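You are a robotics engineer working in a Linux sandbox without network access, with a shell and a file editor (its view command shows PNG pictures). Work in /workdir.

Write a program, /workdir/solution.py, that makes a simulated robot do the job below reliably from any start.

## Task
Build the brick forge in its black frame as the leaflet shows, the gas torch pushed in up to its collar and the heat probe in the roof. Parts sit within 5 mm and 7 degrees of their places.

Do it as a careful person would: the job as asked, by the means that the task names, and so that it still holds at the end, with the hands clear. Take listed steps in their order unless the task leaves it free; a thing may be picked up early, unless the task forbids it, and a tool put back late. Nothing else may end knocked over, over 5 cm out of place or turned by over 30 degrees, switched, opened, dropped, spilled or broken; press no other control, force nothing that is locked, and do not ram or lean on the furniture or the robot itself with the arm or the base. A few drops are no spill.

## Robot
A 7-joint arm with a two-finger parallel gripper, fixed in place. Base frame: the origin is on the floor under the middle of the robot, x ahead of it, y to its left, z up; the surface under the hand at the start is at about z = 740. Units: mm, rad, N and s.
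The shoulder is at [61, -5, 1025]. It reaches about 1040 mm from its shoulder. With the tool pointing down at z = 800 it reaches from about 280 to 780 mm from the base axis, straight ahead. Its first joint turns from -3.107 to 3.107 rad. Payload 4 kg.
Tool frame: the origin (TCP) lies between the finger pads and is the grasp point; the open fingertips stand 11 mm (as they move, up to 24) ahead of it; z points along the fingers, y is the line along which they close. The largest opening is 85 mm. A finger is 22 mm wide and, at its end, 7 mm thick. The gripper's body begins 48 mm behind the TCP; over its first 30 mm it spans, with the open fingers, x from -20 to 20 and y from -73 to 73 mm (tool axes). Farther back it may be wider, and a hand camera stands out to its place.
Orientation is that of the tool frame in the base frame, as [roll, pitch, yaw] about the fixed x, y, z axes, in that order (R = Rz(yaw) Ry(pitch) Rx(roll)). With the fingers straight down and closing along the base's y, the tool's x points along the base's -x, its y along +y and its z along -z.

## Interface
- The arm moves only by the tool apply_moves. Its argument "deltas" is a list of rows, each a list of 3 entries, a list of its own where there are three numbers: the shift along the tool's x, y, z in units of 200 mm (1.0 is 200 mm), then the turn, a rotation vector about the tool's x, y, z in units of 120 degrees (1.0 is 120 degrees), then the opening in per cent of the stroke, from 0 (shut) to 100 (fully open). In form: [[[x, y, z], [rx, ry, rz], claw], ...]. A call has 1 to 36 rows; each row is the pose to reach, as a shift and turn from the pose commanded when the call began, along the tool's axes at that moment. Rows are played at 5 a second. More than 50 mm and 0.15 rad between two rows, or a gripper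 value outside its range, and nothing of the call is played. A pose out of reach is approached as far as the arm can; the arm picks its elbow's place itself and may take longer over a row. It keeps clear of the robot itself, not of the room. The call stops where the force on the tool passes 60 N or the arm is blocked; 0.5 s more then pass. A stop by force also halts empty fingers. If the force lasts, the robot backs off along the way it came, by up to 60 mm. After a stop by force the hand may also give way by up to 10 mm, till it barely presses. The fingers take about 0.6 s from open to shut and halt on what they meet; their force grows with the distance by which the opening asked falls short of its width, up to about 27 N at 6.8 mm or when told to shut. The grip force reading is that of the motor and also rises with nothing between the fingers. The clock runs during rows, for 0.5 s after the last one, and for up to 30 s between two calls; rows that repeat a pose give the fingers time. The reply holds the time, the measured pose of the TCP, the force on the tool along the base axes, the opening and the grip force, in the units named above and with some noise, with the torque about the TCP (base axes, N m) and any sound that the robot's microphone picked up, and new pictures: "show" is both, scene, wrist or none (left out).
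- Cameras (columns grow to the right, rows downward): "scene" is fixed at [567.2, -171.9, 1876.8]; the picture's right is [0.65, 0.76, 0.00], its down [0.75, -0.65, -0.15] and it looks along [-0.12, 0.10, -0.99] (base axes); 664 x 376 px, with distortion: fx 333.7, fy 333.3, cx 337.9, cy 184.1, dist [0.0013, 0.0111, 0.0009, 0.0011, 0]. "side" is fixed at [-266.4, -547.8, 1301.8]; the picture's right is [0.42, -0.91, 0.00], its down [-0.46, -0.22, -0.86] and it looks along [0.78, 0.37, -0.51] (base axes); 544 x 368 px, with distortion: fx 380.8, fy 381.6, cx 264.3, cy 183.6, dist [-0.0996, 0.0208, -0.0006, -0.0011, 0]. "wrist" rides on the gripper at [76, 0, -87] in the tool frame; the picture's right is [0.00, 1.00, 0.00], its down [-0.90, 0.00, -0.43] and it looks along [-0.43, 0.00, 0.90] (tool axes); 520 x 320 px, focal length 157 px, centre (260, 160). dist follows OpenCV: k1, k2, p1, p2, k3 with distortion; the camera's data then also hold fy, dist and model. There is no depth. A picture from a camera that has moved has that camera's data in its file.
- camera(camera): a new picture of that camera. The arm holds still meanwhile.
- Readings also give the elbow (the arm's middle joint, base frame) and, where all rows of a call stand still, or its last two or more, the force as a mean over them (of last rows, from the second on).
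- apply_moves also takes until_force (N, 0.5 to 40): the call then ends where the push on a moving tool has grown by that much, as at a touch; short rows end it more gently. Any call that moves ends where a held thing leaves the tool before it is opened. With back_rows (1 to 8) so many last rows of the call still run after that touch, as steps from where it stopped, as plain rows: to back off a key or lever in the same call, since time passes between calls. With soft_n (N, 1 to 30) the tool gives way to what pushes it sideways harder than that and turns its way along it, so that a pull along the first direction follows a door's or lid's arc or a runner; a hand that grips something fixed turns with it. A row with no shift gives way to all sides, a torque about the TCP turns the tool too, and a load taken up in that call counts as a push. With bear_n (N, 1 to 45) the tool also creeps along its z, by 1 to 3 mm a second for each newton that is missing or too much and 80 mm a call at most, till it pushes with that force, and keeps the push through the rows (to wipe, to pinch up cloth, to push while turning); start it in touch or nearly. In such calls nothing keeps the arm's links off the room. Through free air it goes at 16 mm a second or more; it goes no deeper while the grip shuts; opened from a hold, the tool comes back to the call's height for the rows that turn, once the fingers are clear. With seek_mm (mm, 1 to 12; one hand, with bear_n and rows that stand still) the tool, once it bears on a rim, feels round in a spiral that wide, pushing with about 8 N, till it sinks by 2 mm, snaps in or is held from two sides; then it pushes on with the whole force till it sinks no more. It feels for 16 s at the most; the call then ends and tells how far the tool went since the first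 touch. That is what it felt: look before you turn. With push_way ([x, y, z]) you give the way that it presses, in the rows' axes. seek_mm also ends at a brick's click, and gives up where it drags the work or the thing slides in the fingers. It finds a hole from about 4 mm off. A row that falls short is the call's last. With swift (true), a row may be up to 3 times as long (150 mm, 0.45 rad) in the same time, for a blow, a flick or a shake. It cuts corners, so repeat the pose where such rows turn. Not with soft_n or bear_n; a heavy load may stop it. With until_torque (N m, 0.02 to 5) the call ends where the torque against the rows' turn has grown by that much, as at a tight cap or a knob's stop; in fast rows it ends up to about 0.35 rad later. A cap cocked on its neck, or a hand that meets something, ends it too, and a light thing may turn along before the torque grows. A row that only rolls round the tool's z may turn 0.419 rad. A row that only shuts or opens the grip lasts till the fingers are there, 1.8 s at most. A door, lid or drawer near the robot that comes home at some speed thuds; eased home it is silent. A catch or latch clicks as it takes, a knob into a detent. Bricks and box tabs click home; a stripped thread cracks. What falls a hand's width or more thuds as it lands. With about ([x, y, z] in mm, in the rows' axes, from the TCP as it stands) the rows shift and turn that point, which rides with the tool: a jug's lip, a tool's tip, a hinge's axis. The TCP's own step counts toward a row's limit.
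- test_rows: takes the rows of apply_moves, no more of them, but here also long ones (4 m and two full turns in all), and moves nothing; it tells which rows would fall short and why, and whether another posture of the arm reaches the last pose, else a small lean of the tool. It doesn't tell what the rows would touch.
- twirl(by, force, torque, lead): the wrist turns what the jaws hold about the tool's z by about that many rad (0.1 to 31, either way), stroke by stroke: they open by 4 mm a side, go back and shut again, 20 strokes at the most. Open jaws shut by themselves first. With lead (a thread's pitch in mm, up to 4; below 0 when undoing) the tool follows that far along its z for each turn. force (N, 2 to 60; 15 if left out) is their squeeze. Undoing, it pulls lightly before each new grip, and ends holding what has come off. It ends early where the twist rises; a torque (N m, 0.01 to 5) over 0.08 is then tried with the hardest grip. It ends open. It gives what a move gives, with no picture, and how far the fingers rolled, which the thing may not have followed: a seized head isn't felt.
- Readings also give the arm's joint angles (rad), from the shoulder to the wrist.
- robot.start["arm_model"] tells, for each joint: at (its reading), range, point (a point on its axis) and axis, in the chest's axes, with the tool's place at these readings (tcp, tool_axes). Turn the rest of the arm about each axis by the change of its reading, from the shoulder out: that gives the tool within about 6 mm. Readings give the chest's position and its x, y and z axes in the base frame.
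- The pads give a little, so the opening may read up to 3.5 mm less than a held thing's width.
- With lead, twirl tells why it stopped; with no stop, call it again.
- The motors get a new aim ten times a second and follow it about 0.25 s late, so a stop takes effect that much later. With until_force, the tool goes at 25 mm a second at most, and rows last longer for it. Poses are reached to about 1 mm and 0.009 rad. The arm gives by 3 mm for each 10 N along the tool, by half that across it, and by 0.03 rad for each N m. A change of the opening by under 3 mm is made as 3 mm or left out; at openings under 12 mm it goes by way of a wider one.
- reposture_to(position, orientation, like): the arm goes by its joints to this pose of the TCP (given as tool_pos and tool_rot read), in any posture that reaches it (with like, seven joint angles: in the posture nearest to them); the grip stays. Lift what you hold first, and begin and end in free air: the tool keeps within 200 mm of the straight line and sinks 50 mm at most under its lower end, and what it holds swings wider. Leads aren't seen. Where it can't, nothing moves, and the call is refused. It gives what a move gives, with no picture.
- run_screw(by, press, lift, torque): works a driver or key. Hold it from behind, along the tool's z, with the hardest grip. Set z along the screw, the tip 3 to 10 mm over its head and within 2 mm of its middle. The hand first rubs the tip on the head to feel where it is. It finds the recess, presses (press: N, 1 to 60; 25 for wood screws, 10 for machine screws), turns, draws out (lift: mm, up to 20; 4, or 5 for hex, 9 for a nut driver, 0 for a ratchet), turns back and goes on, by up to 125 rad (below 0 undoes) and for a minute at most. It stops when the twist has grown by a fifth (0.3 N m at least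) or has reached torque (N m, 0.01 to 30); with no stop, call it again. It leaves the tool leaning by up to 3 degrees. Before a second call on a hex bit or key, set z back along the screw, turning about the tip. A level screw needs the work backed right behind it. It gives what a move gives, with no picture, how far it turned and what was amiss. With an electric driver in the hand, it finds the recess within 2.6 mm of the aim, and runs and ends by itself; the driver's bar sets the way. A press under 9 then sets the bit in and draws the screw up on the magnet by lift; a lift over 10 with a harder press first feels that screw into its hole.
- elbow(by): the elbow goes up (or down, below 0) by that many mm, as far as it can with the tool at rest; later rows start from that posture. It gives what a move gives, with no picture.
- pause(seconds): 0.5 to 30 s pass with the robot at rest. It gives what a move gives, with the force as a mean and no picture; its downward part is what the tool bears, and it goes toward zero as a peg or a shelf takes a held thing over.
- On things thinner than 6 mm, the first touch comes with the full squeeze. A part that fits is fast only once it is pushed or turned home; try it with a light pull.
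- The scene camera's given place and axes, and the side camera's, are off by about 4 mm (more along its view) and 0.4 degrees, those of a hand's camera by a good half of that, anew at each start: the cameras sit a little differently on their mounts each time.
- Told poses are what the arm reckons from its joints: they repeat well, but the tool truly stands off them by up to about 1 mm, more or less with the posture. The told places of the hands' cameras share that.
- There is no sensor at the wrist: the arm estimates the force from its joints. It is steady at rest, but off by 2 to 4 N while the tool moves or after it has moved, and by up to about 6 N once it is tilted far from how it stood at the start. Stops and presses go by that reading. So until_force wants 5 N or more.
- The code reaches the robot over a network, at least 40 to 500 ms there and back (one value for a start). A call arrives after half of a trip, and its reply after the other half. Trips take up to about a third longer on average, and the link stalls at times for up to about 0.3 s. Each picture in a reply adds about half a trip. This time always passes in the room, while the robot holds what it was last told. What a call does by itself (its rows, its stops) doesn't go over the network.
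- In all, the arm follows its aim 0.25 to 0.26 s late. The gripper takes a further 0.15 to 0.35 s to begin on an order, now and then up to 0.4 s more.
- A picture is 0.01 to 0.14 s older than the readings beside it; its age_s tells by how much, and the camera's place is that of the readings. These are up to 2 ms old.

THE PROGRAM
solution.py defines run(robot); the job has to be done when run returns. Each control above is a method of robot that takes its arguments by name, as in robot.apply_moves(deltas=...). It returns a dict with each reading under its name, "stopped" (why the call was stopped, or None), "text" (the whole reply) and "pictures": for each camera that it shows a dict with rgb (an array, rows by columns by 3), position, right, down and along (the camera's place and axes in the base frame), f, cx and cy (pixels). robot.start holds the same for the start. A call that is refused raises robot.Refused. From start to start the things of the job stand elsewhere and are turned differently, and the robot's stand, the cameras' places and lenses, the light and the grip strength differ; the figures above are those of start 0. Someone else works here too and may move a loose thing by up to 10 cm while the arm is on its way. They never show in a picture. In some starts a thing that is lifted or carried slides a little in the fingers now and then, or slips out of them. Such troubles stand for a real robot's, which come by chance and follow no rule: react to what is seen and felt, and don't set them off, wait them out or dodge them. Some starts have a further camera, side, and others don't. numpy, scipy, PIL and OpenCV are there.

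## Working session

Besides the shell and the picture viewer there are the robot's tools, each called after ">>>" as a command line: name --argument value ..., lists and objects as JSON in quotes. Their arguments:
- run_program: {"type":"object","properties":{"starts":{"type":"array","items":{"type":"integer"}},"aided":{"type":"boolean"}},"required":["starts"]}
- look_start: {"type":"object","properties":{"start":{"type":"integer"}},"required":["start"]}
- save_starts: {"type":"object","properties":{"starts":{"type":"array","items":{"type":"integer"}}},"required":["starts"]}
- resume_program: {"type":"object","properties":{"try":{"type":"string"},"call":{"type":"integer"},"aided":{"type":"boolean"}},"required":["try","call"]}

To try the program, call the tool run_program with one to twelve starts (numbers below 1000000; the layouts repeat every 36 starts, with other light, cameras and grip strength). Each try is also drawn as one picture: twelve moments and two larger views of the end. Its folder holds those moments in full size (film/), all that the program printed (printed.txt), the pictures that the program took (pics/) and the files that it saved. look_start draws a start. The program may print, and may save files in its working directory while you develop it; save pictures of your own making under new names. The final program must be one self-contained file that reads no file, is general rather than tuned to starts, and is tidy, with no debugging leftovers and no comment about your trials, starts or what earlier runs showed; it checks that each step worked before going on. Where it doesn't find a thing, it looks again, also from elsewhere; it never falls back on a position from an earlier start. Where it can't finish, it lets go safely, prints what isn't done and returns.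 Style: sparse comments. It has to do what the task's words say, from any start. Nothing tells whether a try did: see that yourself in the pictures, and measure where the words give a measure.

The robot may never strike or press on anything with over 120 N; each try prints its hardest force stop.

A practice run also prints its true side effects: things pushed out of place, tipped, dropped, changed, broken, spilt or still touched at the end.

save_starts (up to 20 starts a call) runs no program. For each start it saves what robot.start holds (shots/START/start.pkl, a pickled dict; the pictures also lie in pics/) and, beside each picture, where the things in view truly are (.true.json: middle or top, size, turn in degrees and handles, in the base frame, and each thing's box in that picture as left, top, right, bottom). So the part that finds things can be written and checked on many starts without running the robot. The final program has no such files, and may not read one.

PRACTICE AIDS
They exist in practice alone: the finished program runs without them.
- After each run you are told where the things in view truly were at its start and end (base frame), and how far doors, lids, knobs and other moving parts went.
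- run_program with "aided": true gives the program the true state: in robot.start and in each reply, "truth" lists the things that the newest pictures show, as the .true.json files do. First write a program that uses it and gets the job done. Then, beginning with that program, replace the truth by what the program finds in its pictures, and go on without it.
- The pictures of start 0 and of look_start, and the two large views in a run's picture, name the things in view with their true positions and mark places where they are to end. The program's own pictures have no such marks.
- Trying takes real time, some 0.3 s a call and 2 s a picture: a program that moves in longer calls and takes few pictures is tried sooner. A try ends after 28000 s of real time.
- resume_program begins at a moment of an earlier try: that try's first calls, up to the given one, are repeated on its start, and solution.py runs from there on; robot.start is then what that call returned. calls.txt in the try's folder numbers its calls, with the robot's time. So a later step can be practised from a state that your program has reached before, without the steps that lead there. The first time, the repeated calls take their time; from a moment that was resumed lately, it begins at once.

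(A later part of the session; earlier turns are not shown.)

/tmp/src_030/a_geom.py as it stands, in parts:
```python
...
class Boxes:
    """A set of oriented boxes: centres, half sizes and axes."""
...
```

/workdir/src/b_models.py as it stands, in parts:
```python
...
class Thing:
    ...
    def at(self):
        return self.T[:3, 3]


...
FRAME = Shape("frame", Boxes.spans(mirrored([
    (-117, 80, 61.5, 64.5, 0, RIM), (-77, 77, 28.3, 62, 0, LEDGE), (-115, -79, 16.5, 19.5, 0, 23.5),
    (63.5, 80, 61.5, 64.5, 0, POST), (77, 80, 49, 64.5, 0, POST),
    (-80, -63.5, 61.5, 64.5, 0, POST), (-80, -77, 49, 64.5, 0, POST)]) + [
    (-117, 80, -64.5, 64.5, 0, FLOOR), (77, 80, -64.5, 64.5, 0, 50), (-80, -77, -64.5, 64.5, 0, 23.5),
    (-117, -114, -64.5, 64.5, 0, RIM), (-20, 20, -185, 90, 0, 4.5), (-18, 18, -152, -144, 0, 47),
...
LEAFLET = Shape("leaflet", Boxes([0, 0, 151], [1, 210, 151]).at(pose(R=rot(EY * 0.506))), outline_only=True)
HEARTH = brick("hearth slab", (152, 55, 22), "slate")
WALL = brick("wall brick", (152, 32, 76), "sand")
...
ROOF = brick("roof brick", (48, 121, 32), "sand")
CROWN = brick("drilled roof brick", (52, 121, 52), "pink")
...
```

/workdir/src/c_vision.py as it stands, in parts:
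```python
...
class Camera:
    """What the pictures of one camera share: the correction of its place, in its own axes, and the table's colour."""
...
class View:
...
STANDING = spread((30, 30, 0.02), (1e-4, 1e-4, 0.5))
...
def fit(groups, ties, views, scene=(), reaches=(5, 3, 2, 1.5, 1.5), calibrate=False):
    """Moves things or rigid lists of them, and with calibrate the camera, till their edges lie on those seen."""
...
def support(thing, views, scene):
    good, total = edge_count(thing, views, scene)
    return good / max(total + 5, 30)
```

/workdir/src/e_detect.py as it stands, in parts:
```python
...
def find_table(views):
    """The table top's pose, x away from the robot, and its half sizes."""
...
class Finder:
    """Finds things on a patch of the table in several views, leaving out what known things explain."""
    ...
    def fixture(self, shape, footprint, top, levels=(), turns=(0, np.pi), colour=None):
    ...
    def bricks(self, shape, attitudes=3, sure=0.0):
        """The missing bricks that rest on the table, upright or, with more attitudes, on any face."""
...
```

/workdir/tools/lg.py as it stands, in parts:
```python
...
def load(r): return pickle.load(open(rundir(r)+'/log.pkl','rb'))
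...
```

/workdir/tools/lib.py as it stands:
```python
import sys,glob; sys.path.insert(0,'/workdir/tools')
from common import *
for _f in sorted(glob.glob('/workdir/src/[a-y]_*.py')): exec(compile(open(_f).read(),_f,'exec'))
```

```bash
cd /workdir; cat src/a_geom.py src/b_models.py src/f_arm.py
```

```text
"""Builds the brick forge: hearth, walls, back, roof, torch, probe, doors. Units: mm, rad, N."""
import collections
import functools
import itertools

import cv2
import numpy as np
from scipy import ndimage
from scipy.spatial.transform import Rotation

TABLE = 740.0
EX, EY, EZ = np.eye(3)


class Trouble(Exception):
    """A step did not go as planned."""


# ---------------------------------------------------------------- geometry

def unit(v):
    v = np.asarray(v, float)
    return v / np.maximum(np.linalg.norm(v, axis=-1, keepdims=True), 1e-9)


def rot(v):
    return cv2.Rodrigues(np.asarray(v, float))[0]


def rotvec(R):
    return Rotation.from_matrix(R).as_rotvec()


def pose(t=(0, 0, 0), R=None):
    T = np.eye(4)
    T[:3, 3] = t
    if R is not None:
        T[:3, :3] = R
    return T


def flat(x, y, yaw, z=0.0):
    return pose((x, y, TABLE + z), rot(EZ * yaw))


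def inv(T):
    return pose(-T[:3, :3].T @ T[:3, 3], T[:3, :3].T)


def apply(T, P):
    return np.asarray(P, float) @ T[:3, :3].T + T[:3, 3]


def shifted(T, d):
    return pose(T[:3, 3] + d, T[:3, :3])


def turned(T, w, about=None):
    about = T[:3, 3] if about is None else about
    R = rot(w)
    return pose(about + R @ (T[:3, 3] - about), R @ T[:3, :3])


def facing(t, z, x):
    """The pose at t whose z axis is z and whose x axis is as near to x as can be."""
    z = unit(z)
    x = unit(x - z * np.dot(x, z))
    return pose(t, np.column_stack([x, np.cross(z, x), z]))


def heading(angle):
    return np.array([np.cos(angle), np.sin(angle), 0.0])


def azimuth(v):
    return np.arctan2(v[1], v[0])


def apart(A, B):
    return np.linalg.norm(A[:3, 3] - B[:3, 3]), np.linalg.norm(rotvec(A[:3, :3].T @ B[:3, :3]))


def between(A, B, step=35.0, turn=0.12):
    far, angle = apart(A, B)
    n = max(1, int(np.ceil(max(far / step, angle / turn))))
    w = rotvec(B[:3, :3] @ A[:3, :3].T)
    return [shifted(turned(A, w * f), (B[:3, 3] - A[:3, 3]) * f) for f in np.arange(1, n + 1) / n]


def through(A, poses, step=35.0):
    return [T for a, b in zip([A, *poses], poses) for T in between(a, b, step)]


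class Boxes:
    """A set of oriented boxes: centres, half sizes and axes."""

    def __init__(self, c, h, R=None):
        self.c = np.asarray(c, float).reshape(-1, 3)
        self.h = np.asarray(h, float).reshape(-1, 3)
        self.R = np.tile(np.eye(3), (len(self.c), 1, 1)) if R is None else np.asarray(R, float).reshape(-1, 3, 3)

    @staticmethod
    def spans(rows):
        s = np.asarray(rows, float).reshape(-1, 3, 2)
        return Boxes(s.mean(2), np.abs(s[..., 1] - s[..., 0]) / 2)

    @staticmethod
    def join(sets):
        sets = list(sets) + [Boxes([], [])]
        return Boxes(*(np.concatenate([getattr(s, k) for s in sets]) for k in "chR"))

    def at(self, T):
        return Boxes(apply(T, self.c), self.h, T[:3, :3] @ self.R)

    def along(self, poses):
        return Boxes.join(self.at(T) for T in poses)

    def grown(self, d):
        return Boxes(self.c, np.maximum(self.h + d, 0.01), self.R)

    def pick(self, keep):
        return Boxes(self.c[keep], self.h[keep], self.R[keep])

    def corners(self):
        signs = np.array(list(itertools.product((-1, 1), repeat=3)))
        return self.c[:, None] + (signs * self.h[:, None]) @ self.R.transpose(0, 2, 1)

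    def distance(self, P):
        local = (np.asarray(P, float).reshape(-1, 3) - self.c[:, None]) @ self.R
        return np.linalg.norm(np.maximum(np.abs(local) - self.h[:, None], 0), axis=2).min(0, initial=1e9)

    def entry(self, eye, P):
        """How far along the way from the eye to each point, as a share of it, the first box begins."""
        o = (eye - self.c[:, None]) @ self.R
        d = (P - eye) @ self.R
        d = np.where(np.abs(d) < 1e-9, 1e-9, d)
        a, b = (-self.h[:, None] - o) / d, (self.h[:, None] - o) / d
        enter, leave = np.minimum(a, b).max(2), np.maximum(a, b).min(2)
        return np.where((enter < leave) & (leave > 0), enter, np.inf).min(0, initial=np.inf)

    def hide(self, eye, P):
        return self.entry(eye, P) < 1

    def gap(self, other, enough=25.0):
        """A lower bound of the distance to the other set, by separating axes; below 0 they overlap."""
        d = other.c[None] - self.c[:, None]
        reach = np.einsum("nij,nj->ni", np.abs(self.R), self.h)[:, None] \
            + np.einsum("nij,nj->ni", np.abs(other.R), other.h)[None]
        i, j = np.nonzero((np.abs(d) - reach).max(2) < enough)
        if not len(i):
            return enough
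        A, B = self.R[i].transpose(0, 2, 1), other.R[j].transpose(0, 2, 1)
        cross = np.cross(A[:, :, None], B[:, None]).reshape(-1, 9, 3)
        size = np.linalg.norm(cross, axis=2, keepdims=True)
        axes = np.concatenate([A, B, np.where(size > 1e-3, cross / np.maximum(size, 1e-3), A[:, :1])], 1)
        span = np.abs(axes @ self.R[i]) @ self.h[i][..., None] + np.abs(axes @ other.R[j]) @ other.h[j][..., None]
        return min(enough, (np.abs(axes @ d[i, j][..., None]) - span).max(1).min())


def box_edges(boxes, step=4.0):
    """Points along the convex edges of a union of boxes, with their direction and the normals of both faces."""
    rows = []
    for c, h, R in zip(boxes.c, boxes.h, boxes.R):
        for k in range(3):
            i, j = (k + 1) % 3, (k + 2) % 3
            n = int(2 * (h[k] - 1.5) / step)
            for si, sj, s in itertools.product((-1, 1), (-1, 1), (np.arange(n + 1) - n / 2) * step):
                if h[k] >= 3:
                    p = c + R[:, k] * s + si * h[i] * R[:, i] + sj * h[j] * R[:, j]
                    rows.append([p, R[:, k], si * R[:, i], sj * R[:, j]])
    P, D, N1, N2 = np.array(rows).transpose(1, 0, 2)
    convex = (boxes.distance(P + 0.6 * N1 - 0.3 * N2) > 0) & (boxes.distance(P + 0.6 * N2 - 0.3 * N1) > 0)
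    return P[convex], D[convex], N1[convex], N2[convex]


# ---------------------------------------------------------------- shapes

class Shape:
    """A rigid shape made of boxes, or one turned about its x axis and given as (x, radius) pairs."""

    def __init__(self, name, boxes=None, profile=None, colour=None, marks=(), rests=(), outline_only=False):
        self.name, self.colour, self.marks, self.rests, self.outline_only = name, colour, marks, rests, outline_only
        self.profile = None if profile is None else np.array(profile, float)
        self.is_round = profile is not None
        self.chamfer = 1.5 if rests else 0.0
        if profile is None:
            self.boxes = boxes
            self.edges = box_edges(boxes)
            return
        spans = []
        for (a, ra), (b, rb) in zip(profile, profile[1:]):
            cuts = np.linspace(0, 1, 2 + int(abs(rb - ra) // 4))
            for f, g in zip(cuts, cuts[1:]) if b > a else ():
                r = max(ra + f * (rb - ra), ra + g * (rb - ra))
                spans.append((a + f * (b - a), a + g * (b - a), -r, r, -r, r))
        square = Boxes.spans(spans)
        slim = Boxes(square.c, square.h * [1, 0.97, 0.5])
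        self.boxes = Boxes.join(slim.at(pose(R=rot(EX * k * np.pi / 4))) for k in range(4))

    def inside(self, P):
        x, r = self.profile.T
        return np.hypot(P[..., 1], P[..., 2]) < np.interp(P[..., 0], x + 1e-6 * np.arange(len(x)), r, 0, 0) - 0.25

    def end_on(self, eye):
        """Whether the eye looks along a long shape, so that its end hides the rest."""
        if self.is_round:
            return unit(eye - EX * self.profile[0, 0] * 0.8)[0] < -0.92
        half = self.boxes.h[0]
        return half.max() > 50 and np.delete(np.abs(eye) - half, half.argmax()).max() < 20

    def hides(self, eye, P):
        if not self.is_round:
            return self.boxes.grown(-0.15).hide(eye, P)
        steps = np.r_[0.7:10:0.7, 10:90:2.0]
        return self.inside(P[:, None] + unit(eye - P)[:, None] * steps[:, None]).any(1)

    def contour(self, eye, up):
        """The edge points that an eye, given in the shape's axes, sees; their directions and outward normals."""
        if not self.is_round:
            P, D, N1, N2 = self.edges
            a, b = ((unit(eye - P) * N).sum(1) for N in (N1, N2))
            keep = (np.maximum(a, b) > 0.05) & ((a * b < 0) | (not self.outline_only))
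            # A chamfer shows its outer rim in the outline, and its shaded rim between two faces.
            share = np.where(a * b < 0, np.abs(a) > np.abs(b), 0.5 + (N1 - N2) @ up / 2).clip(0, 1)[:, None]
            cut, N = self.chamfer * (share * N1 + (1 - share) * N2), N1 + N2
        else:
            P, D, N = self.round_contour(eye)
            keep, cut = np.ones(len(P), bool), 0
        keep[keep] = ~self.hides(eye, P[keep])
        P, D, N = (P - cut)[keep], D[keep], N[keep]
        across = unit(np.cross(D, eye - P))
        N = across * np.sign((across * N).sum(1, keepdims=True))
        if self.outline_only:
            keep = ~self.boxes.hide(eye, eye + 3 * (P + 2.0 * N - eye))
            P, D, N = P[keep], D[keep], N[keep]
        return P, D, N

    def round_contour(self, eye):
        rows = []
        off, bearing = max(np.hypot(eye[1], eye[2]), 1e-6), np.arctan2(eye[2], eye[1])
        for (a, ra), (b, rb) in zip(self.profile, self.profile[1:]):
            if b - a >= 4:
                slope, n = (rb - ra) / (b - a), int((b - a) // 3)
                for x in a + (np.arange(n) + 0.5) * (b - a) / n:
                    r = ra + slope * (x - a)
                    c = (r + slope * (eye[0] - x)) / off
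                    for phi in (bearing + np.arccos(c), bearing - np.arccos(c)) if abs(c) < 1 else ():
                        out = np.array([0, np.cos(phi), np.sin(phi)])
                        rows.append([EX * x + r * out, unit(EX + slope * out), out - slope * EX])
        for before, (x, r), after in zip(self.profile, self.profile[1:], self.profile[2:]):
            u, v = unit((x, r) - before), unit(after - (x, r))
            if u[0] * v[1] - u[1] * v[0] < -0.3:
                for phi in np.linspace(0, 2 * np.pi, max(8, int(2 * r)), endpoint=False):
                    out = np.array([0, np.cos(phi), np.sin(phi)])
                    p, n1, n2 = EX * x + r * out, u[0] * out - u[1] * EX, v[0] * out - v[1] * EX
                    if np.dot(eye - p, n1) * np.dot(eye - p, n2) < 0:
                        rows.append([p, np.cross(EX, out), n1 + n2])
        return np.array(rows).reshape(-1, 3, 3).transpose(1, 0, 2)


def brick(name, size, colour):
    half = np.array(size) / 2
    turns = [rot(w * np.pi / 2) for w in (0 * EX, EX, EY, 2 * EX, -EX, -EY)]
    rests = [pose(EZ * (np.abs(R[2]) @ half), R) for R in turns]
    return Shape(name, Boxes([0, 0, 0], half), colour=colour, rests=rests)


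def mirrored(rows):
    return [r for x0, x1, y0, y1, z0, z1 in rows for r in ((x0, x1, y0, y1, z0, z1), (x0, x1, -y1, -y0, z0, z1))]


EYE = (76, 0, -87)


def fingertip(opening):
    """How far the fingertips stand ahead of the TCP."""
    return np.sqrt(57.3 ** 2 - (opening / 2 - 5.5) ** 2) - 32.9


@functools.lru_cache(maxsize=None)
def hand(opening, camera=True):
    """The gripper, its camera and the wrist in the tool frame."""
    h, tip = opening / 2, fingertip(opening)
    root, joint = np.array([0, 13.2, -77.5]), np.array([0, h + 7.5, tip - 44.5])
    crank = np.array([0, 30.6, -83.5]) + rot(EX * (0.7 - np.arcsin((h - 5.5) / 57.3))) @ [0, 31.5, -3.75]
    heel = joint + [0, 18, -6.5]
    links = [(root, joint, 19.5, 6), (crank, heel, 13.5, 5.5), (heel, joint + [0, 0, 8], 13.5, 5.5),
             (crank, np.array([0, 30.6, -83.5]), 12, 7)]
    side = Boxes.join([Boxes((a + b) / 2, [wide, thick, np.linalg.norm(b - a) / 2 + 0.7 * thick],
                             facing(a, b - a, EX)[:3, :3]) for a, b, wide, thick in links]
                      + [Boxes.spans([(-11, 11, h, h + 7.5, tip - 20, tip), (-11, 11, h, h + 9, tip - 38, tip - 20)])])
    body = [(-37, 37, -20, 20, -90, -65.5), (-35, 35, -40, 40, -105, -72)]
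    if camera:
        body += [(-38, 38, -44, 44, -150, -88), (36, 98, -23, 23, -125, -76), (-47, 47, -47, 47, -330, -145),
                 (30, 85, -48, 48, -205, -145)]
    return Boxes.join([side, side.at(pose(R=rot(EZ * np.pi))), Boxes.spans(body)])


class Thing:
    def __init__(self, shape, T):
        self.shape, self.T, self.name = shape, T, shape.name
        self.hole = np.zeros(2)

    @property
    def boxes(self):
        return self.shape.boxes.at(self.T)

    @property
    def at(self):
        return self.T[:3, 3]


# The frame's axes: x toward its back, y away from the torch rest, origin on the table under the chamber's middle.
FLOOR, LEDGE, RIM, POST = 14.0, 19.5, 27.0, 110.0
CRADLED = 36.0
FRAME = Shape("frame", Boxes.spans(mirrored([
    (-117, 80, 61.5, 64.5, 0, RIM), (-77, 77, 28.3, 62, 0, LEDGE), (-115, -79, 16.5, 19.5, 0, 23.5),
    (63.5, 80, 61.5, 64.5, 0, POST), (77, 80, 49, 64.5, 0, POST),
    (-80, -63.5, 61.5, 64.5, 0, POST), (-80, -77, 49, 64.5, 0, POST)]) + [
    (-117, 80, -64.5, 64.5, 0, FLOOR), (77, 80, -64.5, 64.5, 0, 50), (-80, -77, -64.5, 64.5, 0, 23.5),
    (-117, -114, -64.5, 64.5, 0, RIM), (-20, 20, -185, 90, 0, 4.5), (-18, 18, -152, -144, 0, 47),
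    (-18, -11.3, -152, -144, 0, 63), (11.3, 18, -152, -144, 0, 63)]), colour="iron", outline_only=True)
HOLDER = Shape("probe stand", Boxes.spans([(-18, 18, -18, 18, 0, 70), (-12, 12, -40, 40, 0, 3)]), colour="wood")
CRADLE = Shape("torch stand", Boxes.spans(mirrored([
    (-17, 17, 36, 44, 0, 25), (-17, -12, 36, 44, 0, 44), (12, 17, 36, 44, 0, 44)]) + [(-17, 17, -44, 44, 0, 6)]),
    colour="wood")
LEAFLET = Shape("leaflet", Boxes([0, 0, 151], [1, 210, 151]).at(pose(R=rot(EY * 0.506))), outline_only=True)

HEARTH = brick("hearth slab", (152, 55, 22), "slate")
WALL = brick("wall brick", (152, 32, 76), "sand")
BACK = brick("back brick", (32, 54, 59.5), "sand")
ROOF = brick("roof brick", (48, 121, 32), "sand")
CROWN = brick("drilled roof brick", (52, 121, 52), "pink")
DOOR = brick("door brick", (32, 40, 82), "red")
# Both point along +x. Marks: a colour, where along the axis and how far beside it, and its weight.
TORCH = Shape("gas torch", profile=[
    (-90, 0), (-90, 4.8), (-75, 4.8), (-75, 7.5), (-68.5, 7.5), (-68.5, 20.5), (-61.2, 20.5), (-42, 10.5), (54, 10.5),
    (54, 16.6), (59.5, 16.6), (59.5, 12.5), (89, 12.5), (90, 11.5), (90, 0)], marks=[
    ("steel", (66, 75, 84), 0, 0.45), ("iron", range(-64, 50, 8), 0, 0.4), ("brass", (-85, -78), 0, 0.25),
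    ("iron", range(-35, 50, 12), 22, -0.2)], rests=[pose(EZ * 18.7, rot(EY * 0.029))])
PROBE = Shape("heat probe", profile=[
    (-44.5, 0), (-44.5, 12), (-42, 14), (-26.5, 14), (-26.5, 9), (-19.5, 9), (-19.5, 5), (39.8, 5), (44.5, 1.5),
    (44.5, 0)], marks=[("yellow", (-39, -31), 0, 0.5), ("steel", range(-12, 40, 7), 0, 0.5)],
    rests=[pose(EZ * 10.4, rot(EY * 0.135))])
PARTS = {WALL: 2, CROWN: 1, ROOF: 2, HEARTH: 1, DOOR: 2, BACK: 1, PROBE: 1, TORCH: 1}


# ---------------------------------------------------------------- moving

class Arm:
    def __init__(self, robot):
        self.robot, self.state = robot, robot.start
        self.kin = Kinematics(robot.start)
        self.aim, self.rests = self.T, 0
        self.jaws = 85.0
        self.camera = Camera()
        self.lens = inv(self.T) @ View(robot.start["pictures"]["wrist"], self.camera).told

    @property
    def T(self):
        return pose(self.state["tool_pos"], Rotation.from_euler("xyz", self.state["tool_rot"]).as_matrix())

    @property
    def opening(self):
        return float(np.clip(self.state["opening"], 0, 85))

    @property
    def in_posture(self):
        q = self.kin.joints(self.T)
        return q is not None and np.abs(q - self.state["joint angles"]).max() < 0.6

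    def play(self, poses, jaws=None, **options):
        """Plays the poses as rows; tells whether the arm got to the last one."""
        self.jaws = self.jaws if jaws is None else float(np.clip(jaws, 0, 85))
        for i in range(0, len(poses), 36):
            steps = [inv(self.aim) @ T for T in poses[i:i + 36]]
            rows = [[(D[:3, 3] / 200).tolist(), (rotvec(D[:3, :3]) / np.radians(120)).tolist(), self.jaws / 0.85]
                    for D in steps]
            self.state = self.robot.apply_moves(deltas=rows, **options)
            self.aim = poses[i:i + 36][-1]
            far, angle = apart(self.aim, self.T)
            if self.state["stopped"] or far > 10 or angle > 0.06:
                self.aim, self.rests = self.T, 0
                return False
        return True

    def reckon(self):
        """A stop leaves the commanded pose unknown; the readings in free air since then tell it on average."""
        self.rests = min(self.rests + 1, 10)
        turn, shift = rotvec(self.T[:3, :3] @ self.aim[:3, :3].T), (self.T - self.aim)[:3, 3]
        self.aim = shifted(turned(self.aim, turn / self.rests), shift / self.rests)

    def cruise(self, poses, jaws=None):
        """Plays a long way in stretches, and raises the elbow again wherever it has swung out to the side."""
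        for stretch in np.array_split(poses, -(-len(poses) // 12)):
            if not self.play(list(stretch), jaws):
                return False
            self.reckon()
            q, elbow = self.kin.joints(self.T), self.state["elbow"] - self.kin.shoulder
            if q is not None and abs(elbow @ heading(q[0] + np.pi / 2)) > 70:
                self.state = self.robot.elbow(by=max(0, self.kin.upper * np.cos(q[1]) - elbow[2]) + 15)
        return True

    def follow(self, poses, jaws=None, **options):
        return self.play(through(self.aim, poses), jaws, **options)

    def grip(self, jaws):
        self.play([self.aim], jaws)

    def aimed(self, eye, z, x):
        """The tool's pose with the axes z and x that puts the camera at eye."""
        T = facing(eye, z, x)
        return shifted(T, -T[:3, :3] @ self.lens[:3, 3])

    def look(self):
        return View(self.robot.camera(camera="wrist")["pictures"]["wrist"], self.camera, self.T, self.opening)

    def reposture(self, T):
        angles = Rotation.from_matrix(T[:3, :3]).as_euler("xyz")
        self.state = self.robot.reposture_to(position=T[:3, 3].tolist(), orientation=angles.tolist(),
                                             like=self.kin.joints(T).tolist())
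        self.aim, self.rests = self.T, 0
```

```bash
cd /workdir/tools; cat dev.py lg.py multi.py show.sh brief.sh cp1.py ed.py; ls
```

```text
# ---- dev logging
import pickle, time, traceback
ELBOW=False; _OFFS=[]; _LOG=[]; _LINES=[]; _t0=time.time(); _job=[None]; _truth=[None]; _w=[0]
def _say(*a):
    _LINES.append(' '.join(str(x) for x in a))
    open('dev.txt','w').write('\n'.join(_LINES)+'\n')
def _r(v,n=1): return str(np.round(np.asarray(v,float),n).tolist()).replace(' ','')
def _wrap(cls,name,after=None,before=None):
    f=getattr(cls,name)
    def g(self,*a,**k):
        c=before(self,*a,**k) if before else None
        r=f(self,*a,**k)
        if after: after(self,r,c,*a,**k)
        return r
    setattr(cls,name,g)
def _look(self):
    r=self.robot.camera(camera='wrist'); p=r['pictures']['wrist']; _truth[0]=r.get('truth')
    v=View(p,self.camera,self.T,self.opening); v.index=len(_LOG)
    _LOG.append(dict(p,tool=self.T,opening=self.opening,truth=r.get('truth'),notes=[]))
    return v
Arm.look=_look
def _note(view,tag):
    j=_job[0]; w=j.world
    _LOG[view.index]['notes'].append(dict(tag=tag,mount=j.arm.camera.mount.copy(),table=j.arm.camera.table.copy(),things=[(t.name,t.T.copy(),t.shape.boxes.h[0]) for t in w.things],held=j.held and w.things.index(j.held),G=j.G,width=j.width,board=(w.table,w.half)))
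def _vs(thing):
    tr=_truth[0]
    if isinstance(tr,dict): tr=tr.get('things')
    if not tr: return ''
    c=[t for t in tr if thing.name in t['name']]
    if not c: return ''
    t=min(c,key=lambda t:np.linalg.norm(thing.at-t['centre']))
    return 'vs truth '+_r(thing.at-t['centre'])+f" tilt {t.get('tilt')}"
def _play(self,r,c,poses,jaws=None,**o):
    s=self.state; D=inv(poses[-1])@self.T
    q=self.kin.joints(self.T); dq=0 if q is None else np.abs(q-s['joint angles']).max()
    lat=0 if q is None else (s['elbow']-self.kin.shoulder)@heading(q[0]+np.pi/2)
    _OFFS.append(f"t{s['time_s']:.0f} play {len(poses)} {'held' if _job[0].held else ''} {list(o.values()) or ''} off {_r(self.T[:3,3]-poses[-1][:3,3])} {_r(1000*rotvec(D[:3,:3]),0)} at {_r(self.T[:3,3],0)} q6 {s['joint angles'][5]:.2f} {'' if r else 'SHORT'}")
    if ELBOW and len(poses)>3: _say(f"   t{s['time_s']:.0f} rows {len(poses)} lat {lat:.0f} dq {dq:.2f} off {_r(self.T[:3,3]-poses[-1][:3,3])}")
    if s['stopped'] or not r or (jaws==0 and _job[0].held is None and abs(s['opening']-_w[0])>1.5) or abs(np.array(s['ft_force'])).max()>6: _say(f"   t{s['time_s']:.0f} play {len(poses)} jaws {self.jaws:.0f}/{s['opening']:.1f} {list(o.values()) or ''} off {_r(self.T[:3,3]-poses[-1][:3,3])} {_r(1000*rotvec(D[:3,:3]),0)} F {_r(s['ft_force'],0)}",(s['stopped'] or '')[:60],[l for l in s['text'].split('\n') if 'sound' in l.lower() or 'heard' in l.lower()] or '')
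_wrap(Arm,'play',_play)
def _held(self,r,c,view,*a):
    D=inv(c)@self.G; _note(view,'held'); t=self.held
    _say(f'  #{view.index} held {t.name} shift {_r(D[:3,3])} turn {_r(1000*rotvec(D[:3,:3]),0)} support {support(t,[view],self.world.things):.2f}',_vs(t),'in frame',_r(apply(inv(self.world.frame.T),t.at)))
_wrap(Job,'see_held',_held,lambda self,view,*a:(_note(view,'pre-held'),self.G.copy())[1])
_wrap(Job,'see_forge',lambda self,r,c,view:(_note(view,'forge'),_say(f'  #{view.index} forge {_r((inv(c)@self.world.frame.T)[:3,3],2)} {1000*rotvec((inv(c)@self.world.frame.T)[:3,:3])[2]:.1f}')),lambda self,view:self.world.frame.T.copy())
_wrap(Job,'confirm',lambda self,r,c,t,view:(_note(view,'confirm'),_say(f'  #{view.index} confirm {t.name} {_r(t.at)} moved {_r(t.at-c[:3,3])} support {support(t,[view],self.world.things):.2f} colour {agreement(t,[view],self.world.things):.2f}',_vs(t))),lambda self,t,view:(_note(view,'pre-confirm'),t.T.copy())[1])
def _stays(thing,views,scene,f=stays):
    r=f(thing,views,scene)
    if not r: _say('  NOT STAYING',thing.name,_r(thing.at,0),f'{support(thing,views,scene):.2f} {agreement(thing,views,scene):.2f}')
    return r
stays=_stays
_wrap(Finder,'anywhere',lambda self,r,c,shape:_say('  ANYWHERE',shape.name,*[(_r(t.at,0),_r(t.T[2,:3],2),round(support(t,self.views,self.known),2),_vs(t)) for t in r]))
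_wrap(Job,'check_placed',lambda self,r,c,views:([_note(v,'placed') for v in views],_say('PLACED',*[f'{support(t,views,self.world.things):.2f}' for t in self.world.placed.values()])))
def _stock(self,r,c,views):
    for v in views: _note(v,'stock')
    _say('STOCK',r,len(self.world.loose),[t.name[:5] for t in self.world.fixed],'holes',*[_r([t.hole[0]/max(t.hole[1],.01),t.hole[1]],2) for t in self.world.loose if t.shape is WALL],'crown',*[_r([hole_signs(t,a,6,views,self.world.things) for a in (0,2)],2) for t in self.world.loose if t.shape is CROWN])
_wrap(Job,'take_stock',_stock)
_wrap(Job,'take',None,lambda self,t,g,s:_w.__setitem__(0,g.width))
_wrap(Job,'measure_frame',lambda self,r,c,views:([_note(v,'frame') for v in r],_say('FRAME',_r(self.world.frame.at),_r(np.degrees(azimuth(self.world.frame.T[:3,0])),2),'moved',_r(self.world.frame.at-c),'mount',_r(self.arm.camera.mount*[1,1,1,1000,1000,1000]))),lambda self,views:self.world.frame.at.copy())
_wrap(Job,'carry_out',None,lambda self,m:_say('PUSH',m.thing.name,_r(m.down[-1][:3,3]),_r(m.end[:3,3]),_r(m.end[:3,2],2)) if isinstance(m,Push) else _say(f"MOVE {m[0].name} -> {m[2].name if m[2] else 'aside'} cost {m[1].cost:.1f} width {m[1].width} open {m[1].opening} G {_r(m[1].G[:3,3],0)} z {_r(m[1].T[:3,2],2)} real {time.time()-_t0:.0f}"))
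def _err(self,r,c,world,thing):
    if np.abs(r).max()>40: return
    if _job[0].held is None: _note(type('V',(),dict(index=len(_LOG)-1)),'accept')
    _say(f'  #{len(_LOG)-1} ERROR {self.name} mean {_r(r.mean(0))} max {_r(np.abs(r).max(0))}',_vs(thing))
_wrap(Step,'error',_err)
_init=Trouble.__init__
def _tr(self,*a): _say('TROUBLE',*a); Exception.__init__(self,*a)
Trouble.__init__=_tr
def _setup(self,r,c,robot):
    _job[0]=self; f=robot.elbow
    def elbow(by):
        a=self.arm.T; r=f(by=by); self.arm.state=r; q=self.kin.joints(self.arm.T)
        _OFFS.append(f"t{r['time_s']:.0f} ELBOW {by:.0f} off {_r(self.arm.T[:3,3]-self.arm.aim[:3,3])}")
        if ELBOW: _say(f"   t{r['time_s']:.0f} ELBOW by {by:.0f} lat {(r['elbow']-self.kin.shoulder)@heading(q[0]+np.pi/2):.0f} moved {_r(self.arm.T[:3,3]-a[:3,3])}",r['stopped'] or '',r['text'][:100].replace('\n',' '))
        return r
    robot.elbow=elbow
_wrap(Job,'__init__',_setup)
_run=run
def run(robot):
    try: _run(robot)
    except Exception: _say(traceback.format_exc()); raise
    finally:
        _say(f'END real {time.time()-_t0:.0f}')
        open('offs.txt','w').write('\n'.join(_OFFS)+'\n')
        pickle.dump(_LOG,open('log.pkl','wb'))
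        w=_job[0].world
        if w is not None: pickle.dump(w.frame.T,open('frame.pkl','wb'))
from sv import *
ALL={s.name:s for s in (FRAME,HOLDER,CRADLE,LEAFLET,HEARTH,WALL,BACK,ROOF,CROWN,DOOR,TORCH,PROBE)}
def rundir(r): return (glob.glob(f'/workdir/runs/{r}') or sorted(glob.glob(f'/workdir/runs/{r}*')))[-1] if not str(r).startswith('/') else r
def load(r): return pickle.load(open(rundir(r)+'/log.pkl','rb'))
def state(L,i,tag=-1):
    p=L[i]; notes=p['notes']
    k=i
    while not notes and k>0: k-=1; notes=L[k]['notes']
    n=notes[tag] if isinstance(tag,int) else [x for x in notes if x['tag']==tag][-1]
    cam=Camera(); cam.mount[:]=n['mount']; cam.table=n['table']
    v=View(p,cam,p['tool'],p['opening'])
    things=[Thing(ALL.get(a) or Shape('clutter',Boxes([0,0,h[2]],h)),T.copy()) for a,T,h in n['things']]
    return v,things,n
def sheet(r,idx,z=1.5,cols=2,out='/tmp/s.png',over=True,box=None):
    L=load(r); ims=[]
    for i in idx:
        tag=-1
        if isinstance(i,tuple): i,tag=i
        v,things,n=state(L,i,tag)
        im=overlay(v,[t for t in things if t.name!='clutter'] if over else [],z); im=np.uint8(255*(im/255)**0.8)
        if box: im=im[int(box[1]*z):int(box[3]*z),int(box[0]*z):int(box[2]*z)].copy()
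        cv2.putText(im,f'{i} {n["tag"]}',(4,16),0,0.55,(0,255,0),1); ims.append(im)
    while len(ims)%cols: ims.append(0*ims[0])
    save(out,np.vstack([np.hstack(ims[k:k+cols]) for k in range(0,len(ims),cols)]))
if __name__=='__main__':
    sheet(sys.argv[1],eval(sys.argv[2]),*map(eval,sys.argv[3:]))
def world_of(L,i,tag=-1):
    v,things,n=state(L,i,tag)
    st=pickle.load(open(sorted(glob.glob('/workdir/shots/*/start.pkl'))[0],'rb'))
    w=World(Kinematics(st),*n['board']); w.frame=things[0]
    for t in things[1:]:
        s=next((s for s in STEPS if s.shape is t.shape and s not in w.placed and s.seated(w,t,1.5)),None)
        if s and things.index(t)!=n['held']: w.placed[s]=t
        else: (w.loose if t.shape in PARTS else w.fixed).append(t)
    return w,v,(things[n['held']] if n['held'] else None),n
from lg import *
def multi(items,z=2,cols=3,box=None,over=True):
    ims=[]
    for r,i,*tag in items:
        L=load(r); v,things,n=state(L,i,tag[0] if tag else -1)
        im=overlay(v,[t for t in things if t.name!='clutter'] if over else [],z); im=np.uint8(255*(im/255)**0.8)
        if box: im=im[int(box[1]*z):int(box[3]*z),int(box[0]*z):int(box[2]*z)].copy()
        cv2.putText(im,f'{r} {i} {n["tag"]}',(4,16),0,0.5,(0,255,0),1); ims.append(im)
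    while len(ims)%cols: ims.append(0*ims[0])
    save('/tmp/s.png',np.vstack([np.hstack(ims[k:k+cols]) for k in range(0,len(ims),cols)]))
#!/bin/sh
d=/workdir/runs/$1; [ -d $d ] || d=$(ls -d /workdir/runs/$1* | tail -1)
cut -c1-190 $d/dev.txt | sed 's/support/s/; s/vs truth/tr/; s/ in frame / f/; s/\.0\([],]\)/\1/g'
#!/bin/sh
./show.sh $1 | grep -v " forge \| ERROR \| held .*shift\| confirm \|^STOCK True" | sed 's/stopped in row \([0-9]*\): the force on the tool changed.*/TOUCH\1/; s/stopped in row \([0-9]*\): the held thing left the tool; the commande/LEFT\1/; s/ cost / c/; s/ width / w/; s/ open / o/; s/ real / @/; s/ brick//g' | cut -c1-140
from lg import *
def through_counts(thing, views, scene):
    others, good, total = [t for t in scene if t is not thing], 0, 0
    for other in (t for t in others if t.shape.colour and np.linalg.norm(t.at - thing.at) < 160):
        screen = Boxes.join(t.boxes for t in others if t is not other).grown(-0.3)
        for view in views:
            P, D, N = view.seen(other, screen)
            hidden = thing.boxes.grown(-4).hide(view.T[:3, 3], P)
            good, total = good + view.on_edges(P[hidden], D[hidden], N[hidden]), total + hidden.sum()
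    return good,total
def groups(L):
    idx=[i for i,p in enumerate(L) if any(n['tag']=='placed' for n in p['notes'])]
    out=[]
    for i in idx:
        T=[n for n in L[i]['notes'] if n['tag']=='placed'][0]
        key=str([(a,b.round(3).tolist()) for a,b,_ in T['things']])
        if out and out[-1][0]==key and i==out[-1][1][-1]+1: out[-1][1].append(i)
        else: out.append((key,[i]))
    return [g for _,g in out]
def before(L,g):
    k=g[0]-1
    while not L[k]['notes']: k-=1
    w,v,held,n=world_of(L,k)
    views=[View(L[i],v.camera,L[i]['tool'],L[i]['opening']) for i in g]
    return w,views
if __name__=='__main__':
  for r in sys.argv[1:]:
    L=load(r)
    for g in groups(L):
        w,views=before(L,g); print(r,g)
        for step,thing in w.placed.items():
            good,total=edge_count(thing,views,w.things); others=[t for t in w.things if t is not thing]
            if total<60: continue
            found=Finder(views,w.table,w.half,others).best_of([Thing(step.shape,thing.T)])
            tr=[x for i in g for x in L[i]['truth'] if thing.name in x['name']]
            tr=min(tr,key=lambda x:np.linalg.norm(thing.at-x['centre']))['centre'] if tr else np.zeros(3)
            s=f'   {step.name:20s} {good}/{total} agree {agreement(thing,views,others):.2f} through {through_counts(thing,views,others)} err {np.abs(step.error(w,thing)).max(0).round(1)} tr {(thing.at-tr).round(1)}'
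            if found: s+=f' | found {support(found[0],views,others):.2f} vs {support(thing,views,others):.2f} err {np.abs(step.error(w,found[0])).max(0).round(1)} tr {(found[0].at-tr).round(1)}'
            print(s.replace('np.int64',''))
import re,os
os.chdir('/workdir')
def sub(path, old, new, count=1):
    s=open(path).read()
    assert old in s, (path, old[:70])
    open(path,'w').write(s.replace(old,new,count))
def method(path,name,new):
    s=open(path).read()
    m=re.search(r'    def %s\(self.*?(?=\n    def |\n    @|\n    # ---|\n\n\S|\Z)'%name,s,re.S)
    assert m,name
    open(path,'w').write(s[:m.start()]+new.strip('\n')+'\n'+s[m.end():])
def function(path,name,new):
    s=open(path).read()
    m=re.search(r'^def %s\(.*?(?=\n\n\S|\Z)'%name,s,re.S|re.M)
    assert m,name
    open(path,'w').write(s[:m.start()]+new.strip('\n')+'\n'+s[m.end():])
A,B,C,D,E,F,G,H=('src/'+x for x in ('a_geom.py','b_models.py','c_vision.py','d_kin.py','e_detect.py','f_arm.py','g_plan.py','h_job.py'))
brief.sh
cls.py
col.py
col2.py
col3.py
common.py
cp1.py
cp2.py
cr.py
det1.py
det2.py
det3.py
dev.py
e1.py
e2.py
e3.py
e4.py
e5.py
ed.py
explib.py
h1.py
h2.py
h3.py
hv.py
leaf.py
lg.py
lib.py
lo.py
mkres.py
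model.py
model2.py
multi.py
p1.py
pl1.py
pl2.py
pl3.py
r1.py
r2.py
r3.py
r4.py
r5.py
resume.py
show.sh
st1.py
sv.py
sv2.py
t1.py
t2.py
t3.py
tc.py
tomo.py
tp.py
tri.py
z1.py
```

```bash
cd /workdir/tools; cat sv.py; ./show.sh 031_start39 | head -20; cat > fs1.py <<'EOF'
from lg import *
def truth_err(L, things, idx=range(5)):
    tr={}
    for i in idx:
        for x in L[i]['truth'] or []: tr[x['name']]=x
    out=[]
    for t in things:
        c=[x for x in tr.values() if t.name in x['name'] and 'centre' in x]
        if c:
            x=min(c,key=lambda x:np.linalg.norm(t.at[:2]-np.array(x['centre'])[:2])); out.append((t.name[:7],(t.at-x['centre']).round(1).tolist()))
    return out
def first(L,span=None):
    cam=Camera(); cam.table=L[0]['notes'][0]['table']
    views=[View(p,cam,p['tool'],p['opening']) for p in L[:5]]
    table,half=find_table(views)
    finder=Finder(views,table,half,[])
    leaflet = finder.fixture(LEAFLET, Boxes([7, 0, 0], [7, 210, 5]), 3, turns=(-0.5, 0.5), colour="steel")
    frame = finder.fixture(FRAME, FRAME.boxes, 8, turns=(0, 2 * np.pi))
    large = [frame] + [t for shape in (WALL, CROWN, ROOF, HEARTH) for t in finder.bricks(shape, 1, 0.5)]
    return cam,views,finder,large
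if __name__=='__main__':
  for r in sys.argv[1:]:
    L=load(r); cam,views,finder,large=first(L)
    print(r,truth_err(L,large),[round(support(t,views,finder.known),2) for t in large])
    for reach in (3,2,2,1.5):
        fit(large,[STANDING]*len(large),views,finder.known,(reach,),calibrate=True)
        print((cam.mount*[1,1,1,1e3,1e3,1e3]).round(1),[round(support(t,views,finder.known),2) for t in large])
    print(truth_err(L,large))
EOF
python3 - 031_start39 031_start47 < fs1.py
```

```text
from lib import *
import sys
def survey(s):
    f=sorted(glob.glob(f'/workdir/runs/*_start{s}/survey.pkl'))[-1]
    return pickle.load(open(f,'rb'))
SH={'hearth slab':HEARTH,'plain wall brick':WALL,'drilled wall brick':WALL,'back brick':BACK,'roof brick':ROOF,'door brick':DOOR,'drilled roof brick':CROWN}
def true_things(tr):
    out=[]
    for t in tr:
        if t['name'] in SH:
            c=t['centre']; th=Thing(SH[t['name']],pose(c,rot(EZ*np.radians(t['yaw']+90)))); th.tname=t['name']; out.append(th)
    return out
def views(s):
    cam=Camera(); V=[View(p,cam,p['tool'],min(85,p['opening'])) for p in survey(s)]
    a,r=np.meshgrid(np.linspace(-2,2,140),np.linspace(350,800,40))
    cam.learn_table(V,np.stack([r*np.cos(a),r*np.sin(a),740+0*r],-1))
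    return V
HAVE=sorted({int(f.split('start')[1].split('/')[0]) for f in glob.glob('/workdir/runs/*/survey.pkl')})
def overlay(v,things,z=1.5,col=(255,0,0)):
    im=cv2.resize(np.uint8(v.rgb),None,fx=z,fy=z,interpolation=cv2.INTER_CUBIC)
    for t in things:
        P=v.seen(t,Boxes.join(o.boxes for o in things if o is not t).grown(-.3))[0]
        if len(P):
            uv=np.int32((v.project(P)[0]+.5)*z); im[uv[:,1],uv[:,0]]=col
            if z>=2: im[uv[:,1]-1,uv[:,0]]=col; im[uv[:,1],uv[:,0]-1]=col
    return im
def close_views():
    E=pickle.load(open('/workdir/runs/005_start29/e2.pkl','rb')); cam=Camera(); cam.mount[:]=(-0.5,-1.7,1.3,0.0035,0.005,0); cam.table=views(29)[0].camera.table
    return [View(p,cam,pose(p['tool_pos'],Rotation.from_euler('xyz',p['tool_rot']).as_matrix()),85) for p in E]
def crop(v,things,c,z=4,w=65,h=55):
    uv=v.project(np.array([c]))[0][0]; im=overlay(v,things,z)
    im=np.uint8(255*(im/255)**0.75); im=np.pad(im,((h*z,h*z),(w*z,w*z),(0,0))); u,vv=np.int32(np.clip(uv,0,[519,319])*z)
    return im[vv:vv+2*h*z,u:u+2*w*z]
  ANYWHERE heat probe ('[677,184,750]', '[-0.11,-0,0.99]', np.float64(0.88), 'tr [-5.4,9.3,0] tilt 83')
  ANYWHERE gas torch ('[748,140,759]', '[-0.03,0,1]', np.float64(0.84), 'tr [-5.1,10.2,-0.3] tilt 2')
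STOCK True 11 ['leafl', 'probe', 'torch', 'clutt', 'clutt'] holes [0.79,0.34] [0.04,1.01] crown [[0.04,0.86],[2.75,3.64]]
FRAME [568.6,267.3,740] 0.94 moved [0.5,0.3,-0] mount [-7.6,-0.2,0.7,-0.2,2.3,-17.8]
STOCK True 11 ['leafl', 'probe', 'torch', 'clutt', 'clutt', 'clutt'] holes [0.79,0.68] [0.04,2.03] crown [[0.07,1.76],[3.19,4.15]]
MOVE hearth slab -> hearth slab cost 0.9 width 55.0 open 81 G [0,0,17] z [-0,-0,-1] real 117
  #8 confirm hearth slab [548.9,408.2,751] moved [3.5,-0.4,-0] s 0.88 colour 0.96 tr [-5.1,6.2,-0] tilt 0
  #9 held hearth slab shift [0,0,0] turn [0,0,0] s 0.29 tr [-2.2,-0.5,-0] tilt 0 f[-17.5,141.5,11]
TROUBLE the hearth slab is not between the fingers as it should be
PLACED
  NOT STAYING wall brick [597,563,778] 0.50 0.82
  NOT STAYING roof brick [457,573,756] 0.44 0.86
  NOT STAYING hearth slab [549,409,751] 0.32 0.83
  ANYWHERE wall brick ('[599,562,778]', '[-0,0,1]', np.float64(0.56), 'tr [-8.7,5.6,-0] tilt 0')
  ANYWHERE roof brick ('[458,571,756]', '[0,0,1]', np.float64(0.57), 'tr [-9.9,3.5,0] tilt 0')
  ANYWHERE hearth slab ('[543,414,751]', '[0,-0,1]', np.float64(0.63), 'tr [-8.2,4.6,0] tilt 0')
STOCK True 11 ['leafl', 'probe', 'torch', 'clutt', 'clutt', 'clutt'] holes [0.04,3.51] [0.48,0.65] crown [[0.02,0.86],[2.88,3.64]]
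MOVE hearth slab -> hearth slab cost 0.9 width 55.0 open 81 G [0,0,17] z [0,-0,-1] real 226
TROUBLE the hearth slab is not where it was
PLACED
031_start39 [('wall br', [-1.9, 0.0, 0.0]), ('wall br', [-2.2, 0.1, 0.0]), ('drilled', [-3.8, -1.0, -0.0]), ('roof br', [-150.4, 571.6, -10.0]), ('roof br', [-3.3, -1.4, 0.0]), ('hearth ', [-2.3, 0.1, 0.0])] [np.float64(0.59), np.float64(0.85), np.float64(0.82), np.float64(0.69), np.float64(0.63), np.float64(0.59), np.float64(0.65)]
[-3.9 -0.1 -0.2  0.3  2.4 -8.9] [np.float64(0.73), np.float64(0.9), np.float64(0.92), np.float64(0.74), np.float64(0.74), np.float64(0.64), np.float64(0.73)]
[ -5.6   0.1   0.2   0.2   2.9 -13. ] [np.float64(0.77), np.float64(0.91), np.float64(0.92), np.float64(0.76), np.float64(0.79), np.float64(0.64), np.float64(0.83)]
[ -6.8   0.1   0.5  -0.2   2.9 -16. ] [np.float64(0.78), np.float64(0.92), np.float64(0.92), np.float64(0.76), np.float64(0.88), np.float64(0.63), np.float64(0.88)]
[ -7.5  -0.1   0.6  -0.6   2.8 -17.7] [np.float64(0.78), np.float64(0.91), np.float64(0.92), np.float64(0.76), np.float64(0.88), np.float64(0.61), np.float64(0.89)]
[('wall br', [-11.0, 6.6, 0.0]), ('wall br', [-10.4, 9.3, 0.0]), ('drilled', [-2.8, 7.7, 0.0]), ('roof br', [-159.5, 575.7, -10.0]), ('roof br', [-0.1, 5.6, -0.0]), ('hearth ', [-8.7, 6.2, 0.0])]
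031_start47 [('wall br', [2.4, -2.7, 0.0]), ('wall br', [3.0, -1.3, -0.0]), ('drilled', [1.0, -4.3, 0.0]), ('roof br', [-236.5, 300.6, -10.0]), ('roof br', [0.3, -5.7, 0.0]), ('hearth ', [2.3, -3.3, -0.0])] [np.float64(0.54), np.float64(0.67), np.float64(0.7), np.float64(0.65), np.float64(0.83), np.float64(0.64), np.float64(0.88)]
[ 0.1  0.8  1.5 -0.7 -3.6  0.8] [np.float64(0.6), np.float64(0.89), np.float64(0.87), np.float64(0.82), np.float64(0.93), np.float64(0.8), np.float64(0.91)]
[-0.5  0.9  2.4 -1.5 -5.1  0. ] [np.float64(0.66), np.float64(0.91), np.float64(0.93), np.float64(0.94), np.float64(0.94), np.float64(0.83), np.float64(0.91)]
[-0.7  1.3  2.8 -1.5 -5.6 -0. ] [np.float64(0.75), np.float64(0.92), np.float64(0.94), np.float64(0.95), np.float64(0.94), np.float64(0.83), np.float64(0.9)]
[-0.7  1.5  2.9 -1.5 -5.7 -0.1] [np.float64(0.8), np.float64(0.92), np.float64(0.94), np.float64(0.95), np.float64(0.94), np.float64(0.83), np.float64(0.89)]
[('wall br', [-0.4, -1.7, 0.0]), ('wall br', [0.2, -0.5, 0.0]), ('drilled', [-0.8, -1.4, 0.0]), ('roof br', [-239.2, 301.8, -10.0]), ('roof br', [-1.5, -1.2, 0.0]), ('hearth ', [-0.5, -1.5, -0.0])]
```

```bash
cd /workdir/tools; cat > fs2.py <<'EOF'
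from fs1 import *
L=load('031_start39'); cam,views,finder,large=first(L)
close=[View(p,cam,p['tool'],p['opening']) for p in L[5:8]]
T0=[t.T.copy() for t in large]
def show(tag,V): print(tag,(cam.mount*[1,1,1,1e3,1e3,1e3]).round(1),[float(round(support(t,V,finder.known),2)) for t in large]); print('   ',truth_err(L,large)); print('   frame',large[0].at.round(1))
for reaches in ((3,2,2,1.5),(5,4,3,2,2,1.5),(6,5,4,3,3,2,2,1.5,1.5,1.2)):
    for t,T in zip(large,T0): t.T=T.copy()
    cam.mount[:]=0
    fit(large,[STANDING]*len(large),views+close,finder.known,reaches,calibrate=True)
    show(reaches,views+close)
for v in views+close: print([float(round(support(t,[v],finder.known),2)) for t in large], v.T[:3,3].round(0))
for i in range(8): print(i,[(x['name'][:8],np.round(x['centre'],0).tolist()) for x in L[i]['truth'] if 'roof' in x['name'] or 'hearth' in x['name']])
EOF
python3 - < fs2.py
```

```text
(3, 2, 2, 1.5) [-0.6 -0.8 -0.7  2.6  2.2 -5.1] [0.7, 0.89, 0.86, 0.77, 0.78, 0.71, 0.72]
    [('wall br', [-1.6, 1.7, 0.0]), ('wall br', [-0.8, 3.0, 0.0]), ('drilled', [-0.7, -0.5, 0.0]), ('roof br', [-150.3, 572.4, -10.0]), ('roof br', [-0.9, -1.9, 0.0]), ('hearth ', [-1.7, 1.2, 0.0])]
   frame [573.4 260.4 740. ]
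(5, 4, 3, 2, 2, 1.5) [-0.5 -1.5 -0.9  2.   2.7 -4.3] [0.76, 0.91, 0.9, 0.78, 0.79, 0.73, 0.77]
    [('wall br', [-0.9, 1.6, 0.0]), ('wall br', [0.2, 2.2, 0.0]), ('drilled', [-0.3, -1.0, 0.0]), ('roof br', [-149.5, 572.1, -10.0]), ('roof br', [-0.5, -2.6, 0.0]), ('hearth ', [-0.7, 0.8, 0.0])]
   frame [574.7 260.7 740. ]
(6, 5, 4, 3, 3, 2, 2, 1.5, 1.5, 1.2) [-0.5 -2.  -0.6  0.8  3.  -3.6] [0.76, 0.91, 0.91, 0.78, 0.77, 0.72, 0.78]
    [('wall br', [-0.7, 1.3, 0.0]), ('wall br', [0.1, 1.6, 0.0]), ('drilled', [-0.2, -1.0, 0.0]), ('roof br', [-149.2, 572.0, -10.0]), ('roof br', [-0.5, -2.4, 0.0]), ('hearth ', [-0.4, 0.6, 0.0])]
   frame [574.8 260.8 740. ]
[0.79, 0.53, 0.53, 0.95, 0.88, 0.69, 0.93] [ 559. -156. 1140.]
[0.85, 0.88, 0.9, 0.88, 0.95, 0.89, 0.86] [ 563.  142. 1141.]
[0.85, 0.95, 0.96, 0.91, 0.79, 0.0, 0.83] [ 405.  393. 1141.]
[0.4, 0.0, 0.0, 0.12, 0.36, 0.41, 0.51] [ 441.  262. 1140.]
[0.56, 0.64, 0.0, 0.65, 0.25, 0.72, 0.29] [ 522.  -28. 1140.]
[0.82, 0.88, 0.84, 0.0, 0.95, 0.0, 0.94] [559. 191. 996.]
[0.8, 0.0, 0.0, 0.94, 0.73, 0.93, 0.87] [590. 258. 995.]
[0.81, 0.0, 0.85, 0.95, 0.0, 0.57, 0.83] [518. 273. 995.]
0 [('hearth s', [554.0, 402.0, 751.0]), ('roof bri', [468.0, 568.0, 756.0]), ('roof bri', [486.0, -205.0, 756.0]), ('drilled ', [616.0, -3.0, 766.0])]
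1 [('hearth s', [554.0, 402.0, 751.0]), ('roof bri', [468.0, 568.0, 756.0]), ('roof bri', [486.0, -205.0, 756.0]), ('drilled ', [616.0, -3.0, 766.0])]
2 [('hearth s', [554.0, 402.0, 751.0]), ('roof bri', [468.0, 568.0, 756.0]), ('roof bri', [486.0, -205.0, 756.0]), ('drilled ', [616.0, -3.0, 766.0])]
3 [('hearth s', [554.0, 402.0, 751.0]), ('roof bri', [468.0, 568.0, 756.0]), ('roof bri', [486.0, -205.0, 756.0]), ('drilled ', [616.0, -3.0, 766.0])]
4 [('hearth s', [554.0, 402.0, 751.0]), ('roof bri', [468.0, 568.0, 756.0]), ('roof bri', [486.0, -205.0, 756.0]), ('drilled ', [616.0, -3.0, 766.0])]
5 [('hearth s', [554.0, 402.0, 751.0]), ('roof bri', [468.0, 568.0, 756.0]), ('roof bri', [486.0, -205.0, 756.0]), ('drilled ', [616.0, -3.0, 766.0])]
6 [('hearth s', [554.0, 402.0, 751.0]), ('roof bri', [468.0, 568.0, 756.0]), ('roof bri', [486.0, -205.0, 756.0]), ('drilled ', [616.0, -3.0, 766.0])]
7 [('hearth s', [554.0, 402.0, 751.0]), ('roof bri', [468.0, 568.0, 756.0]), ('roof bri', [486.0, -205.0, 756.0]), ('drilled ', [616.0, -3.0, 766.0])]
```

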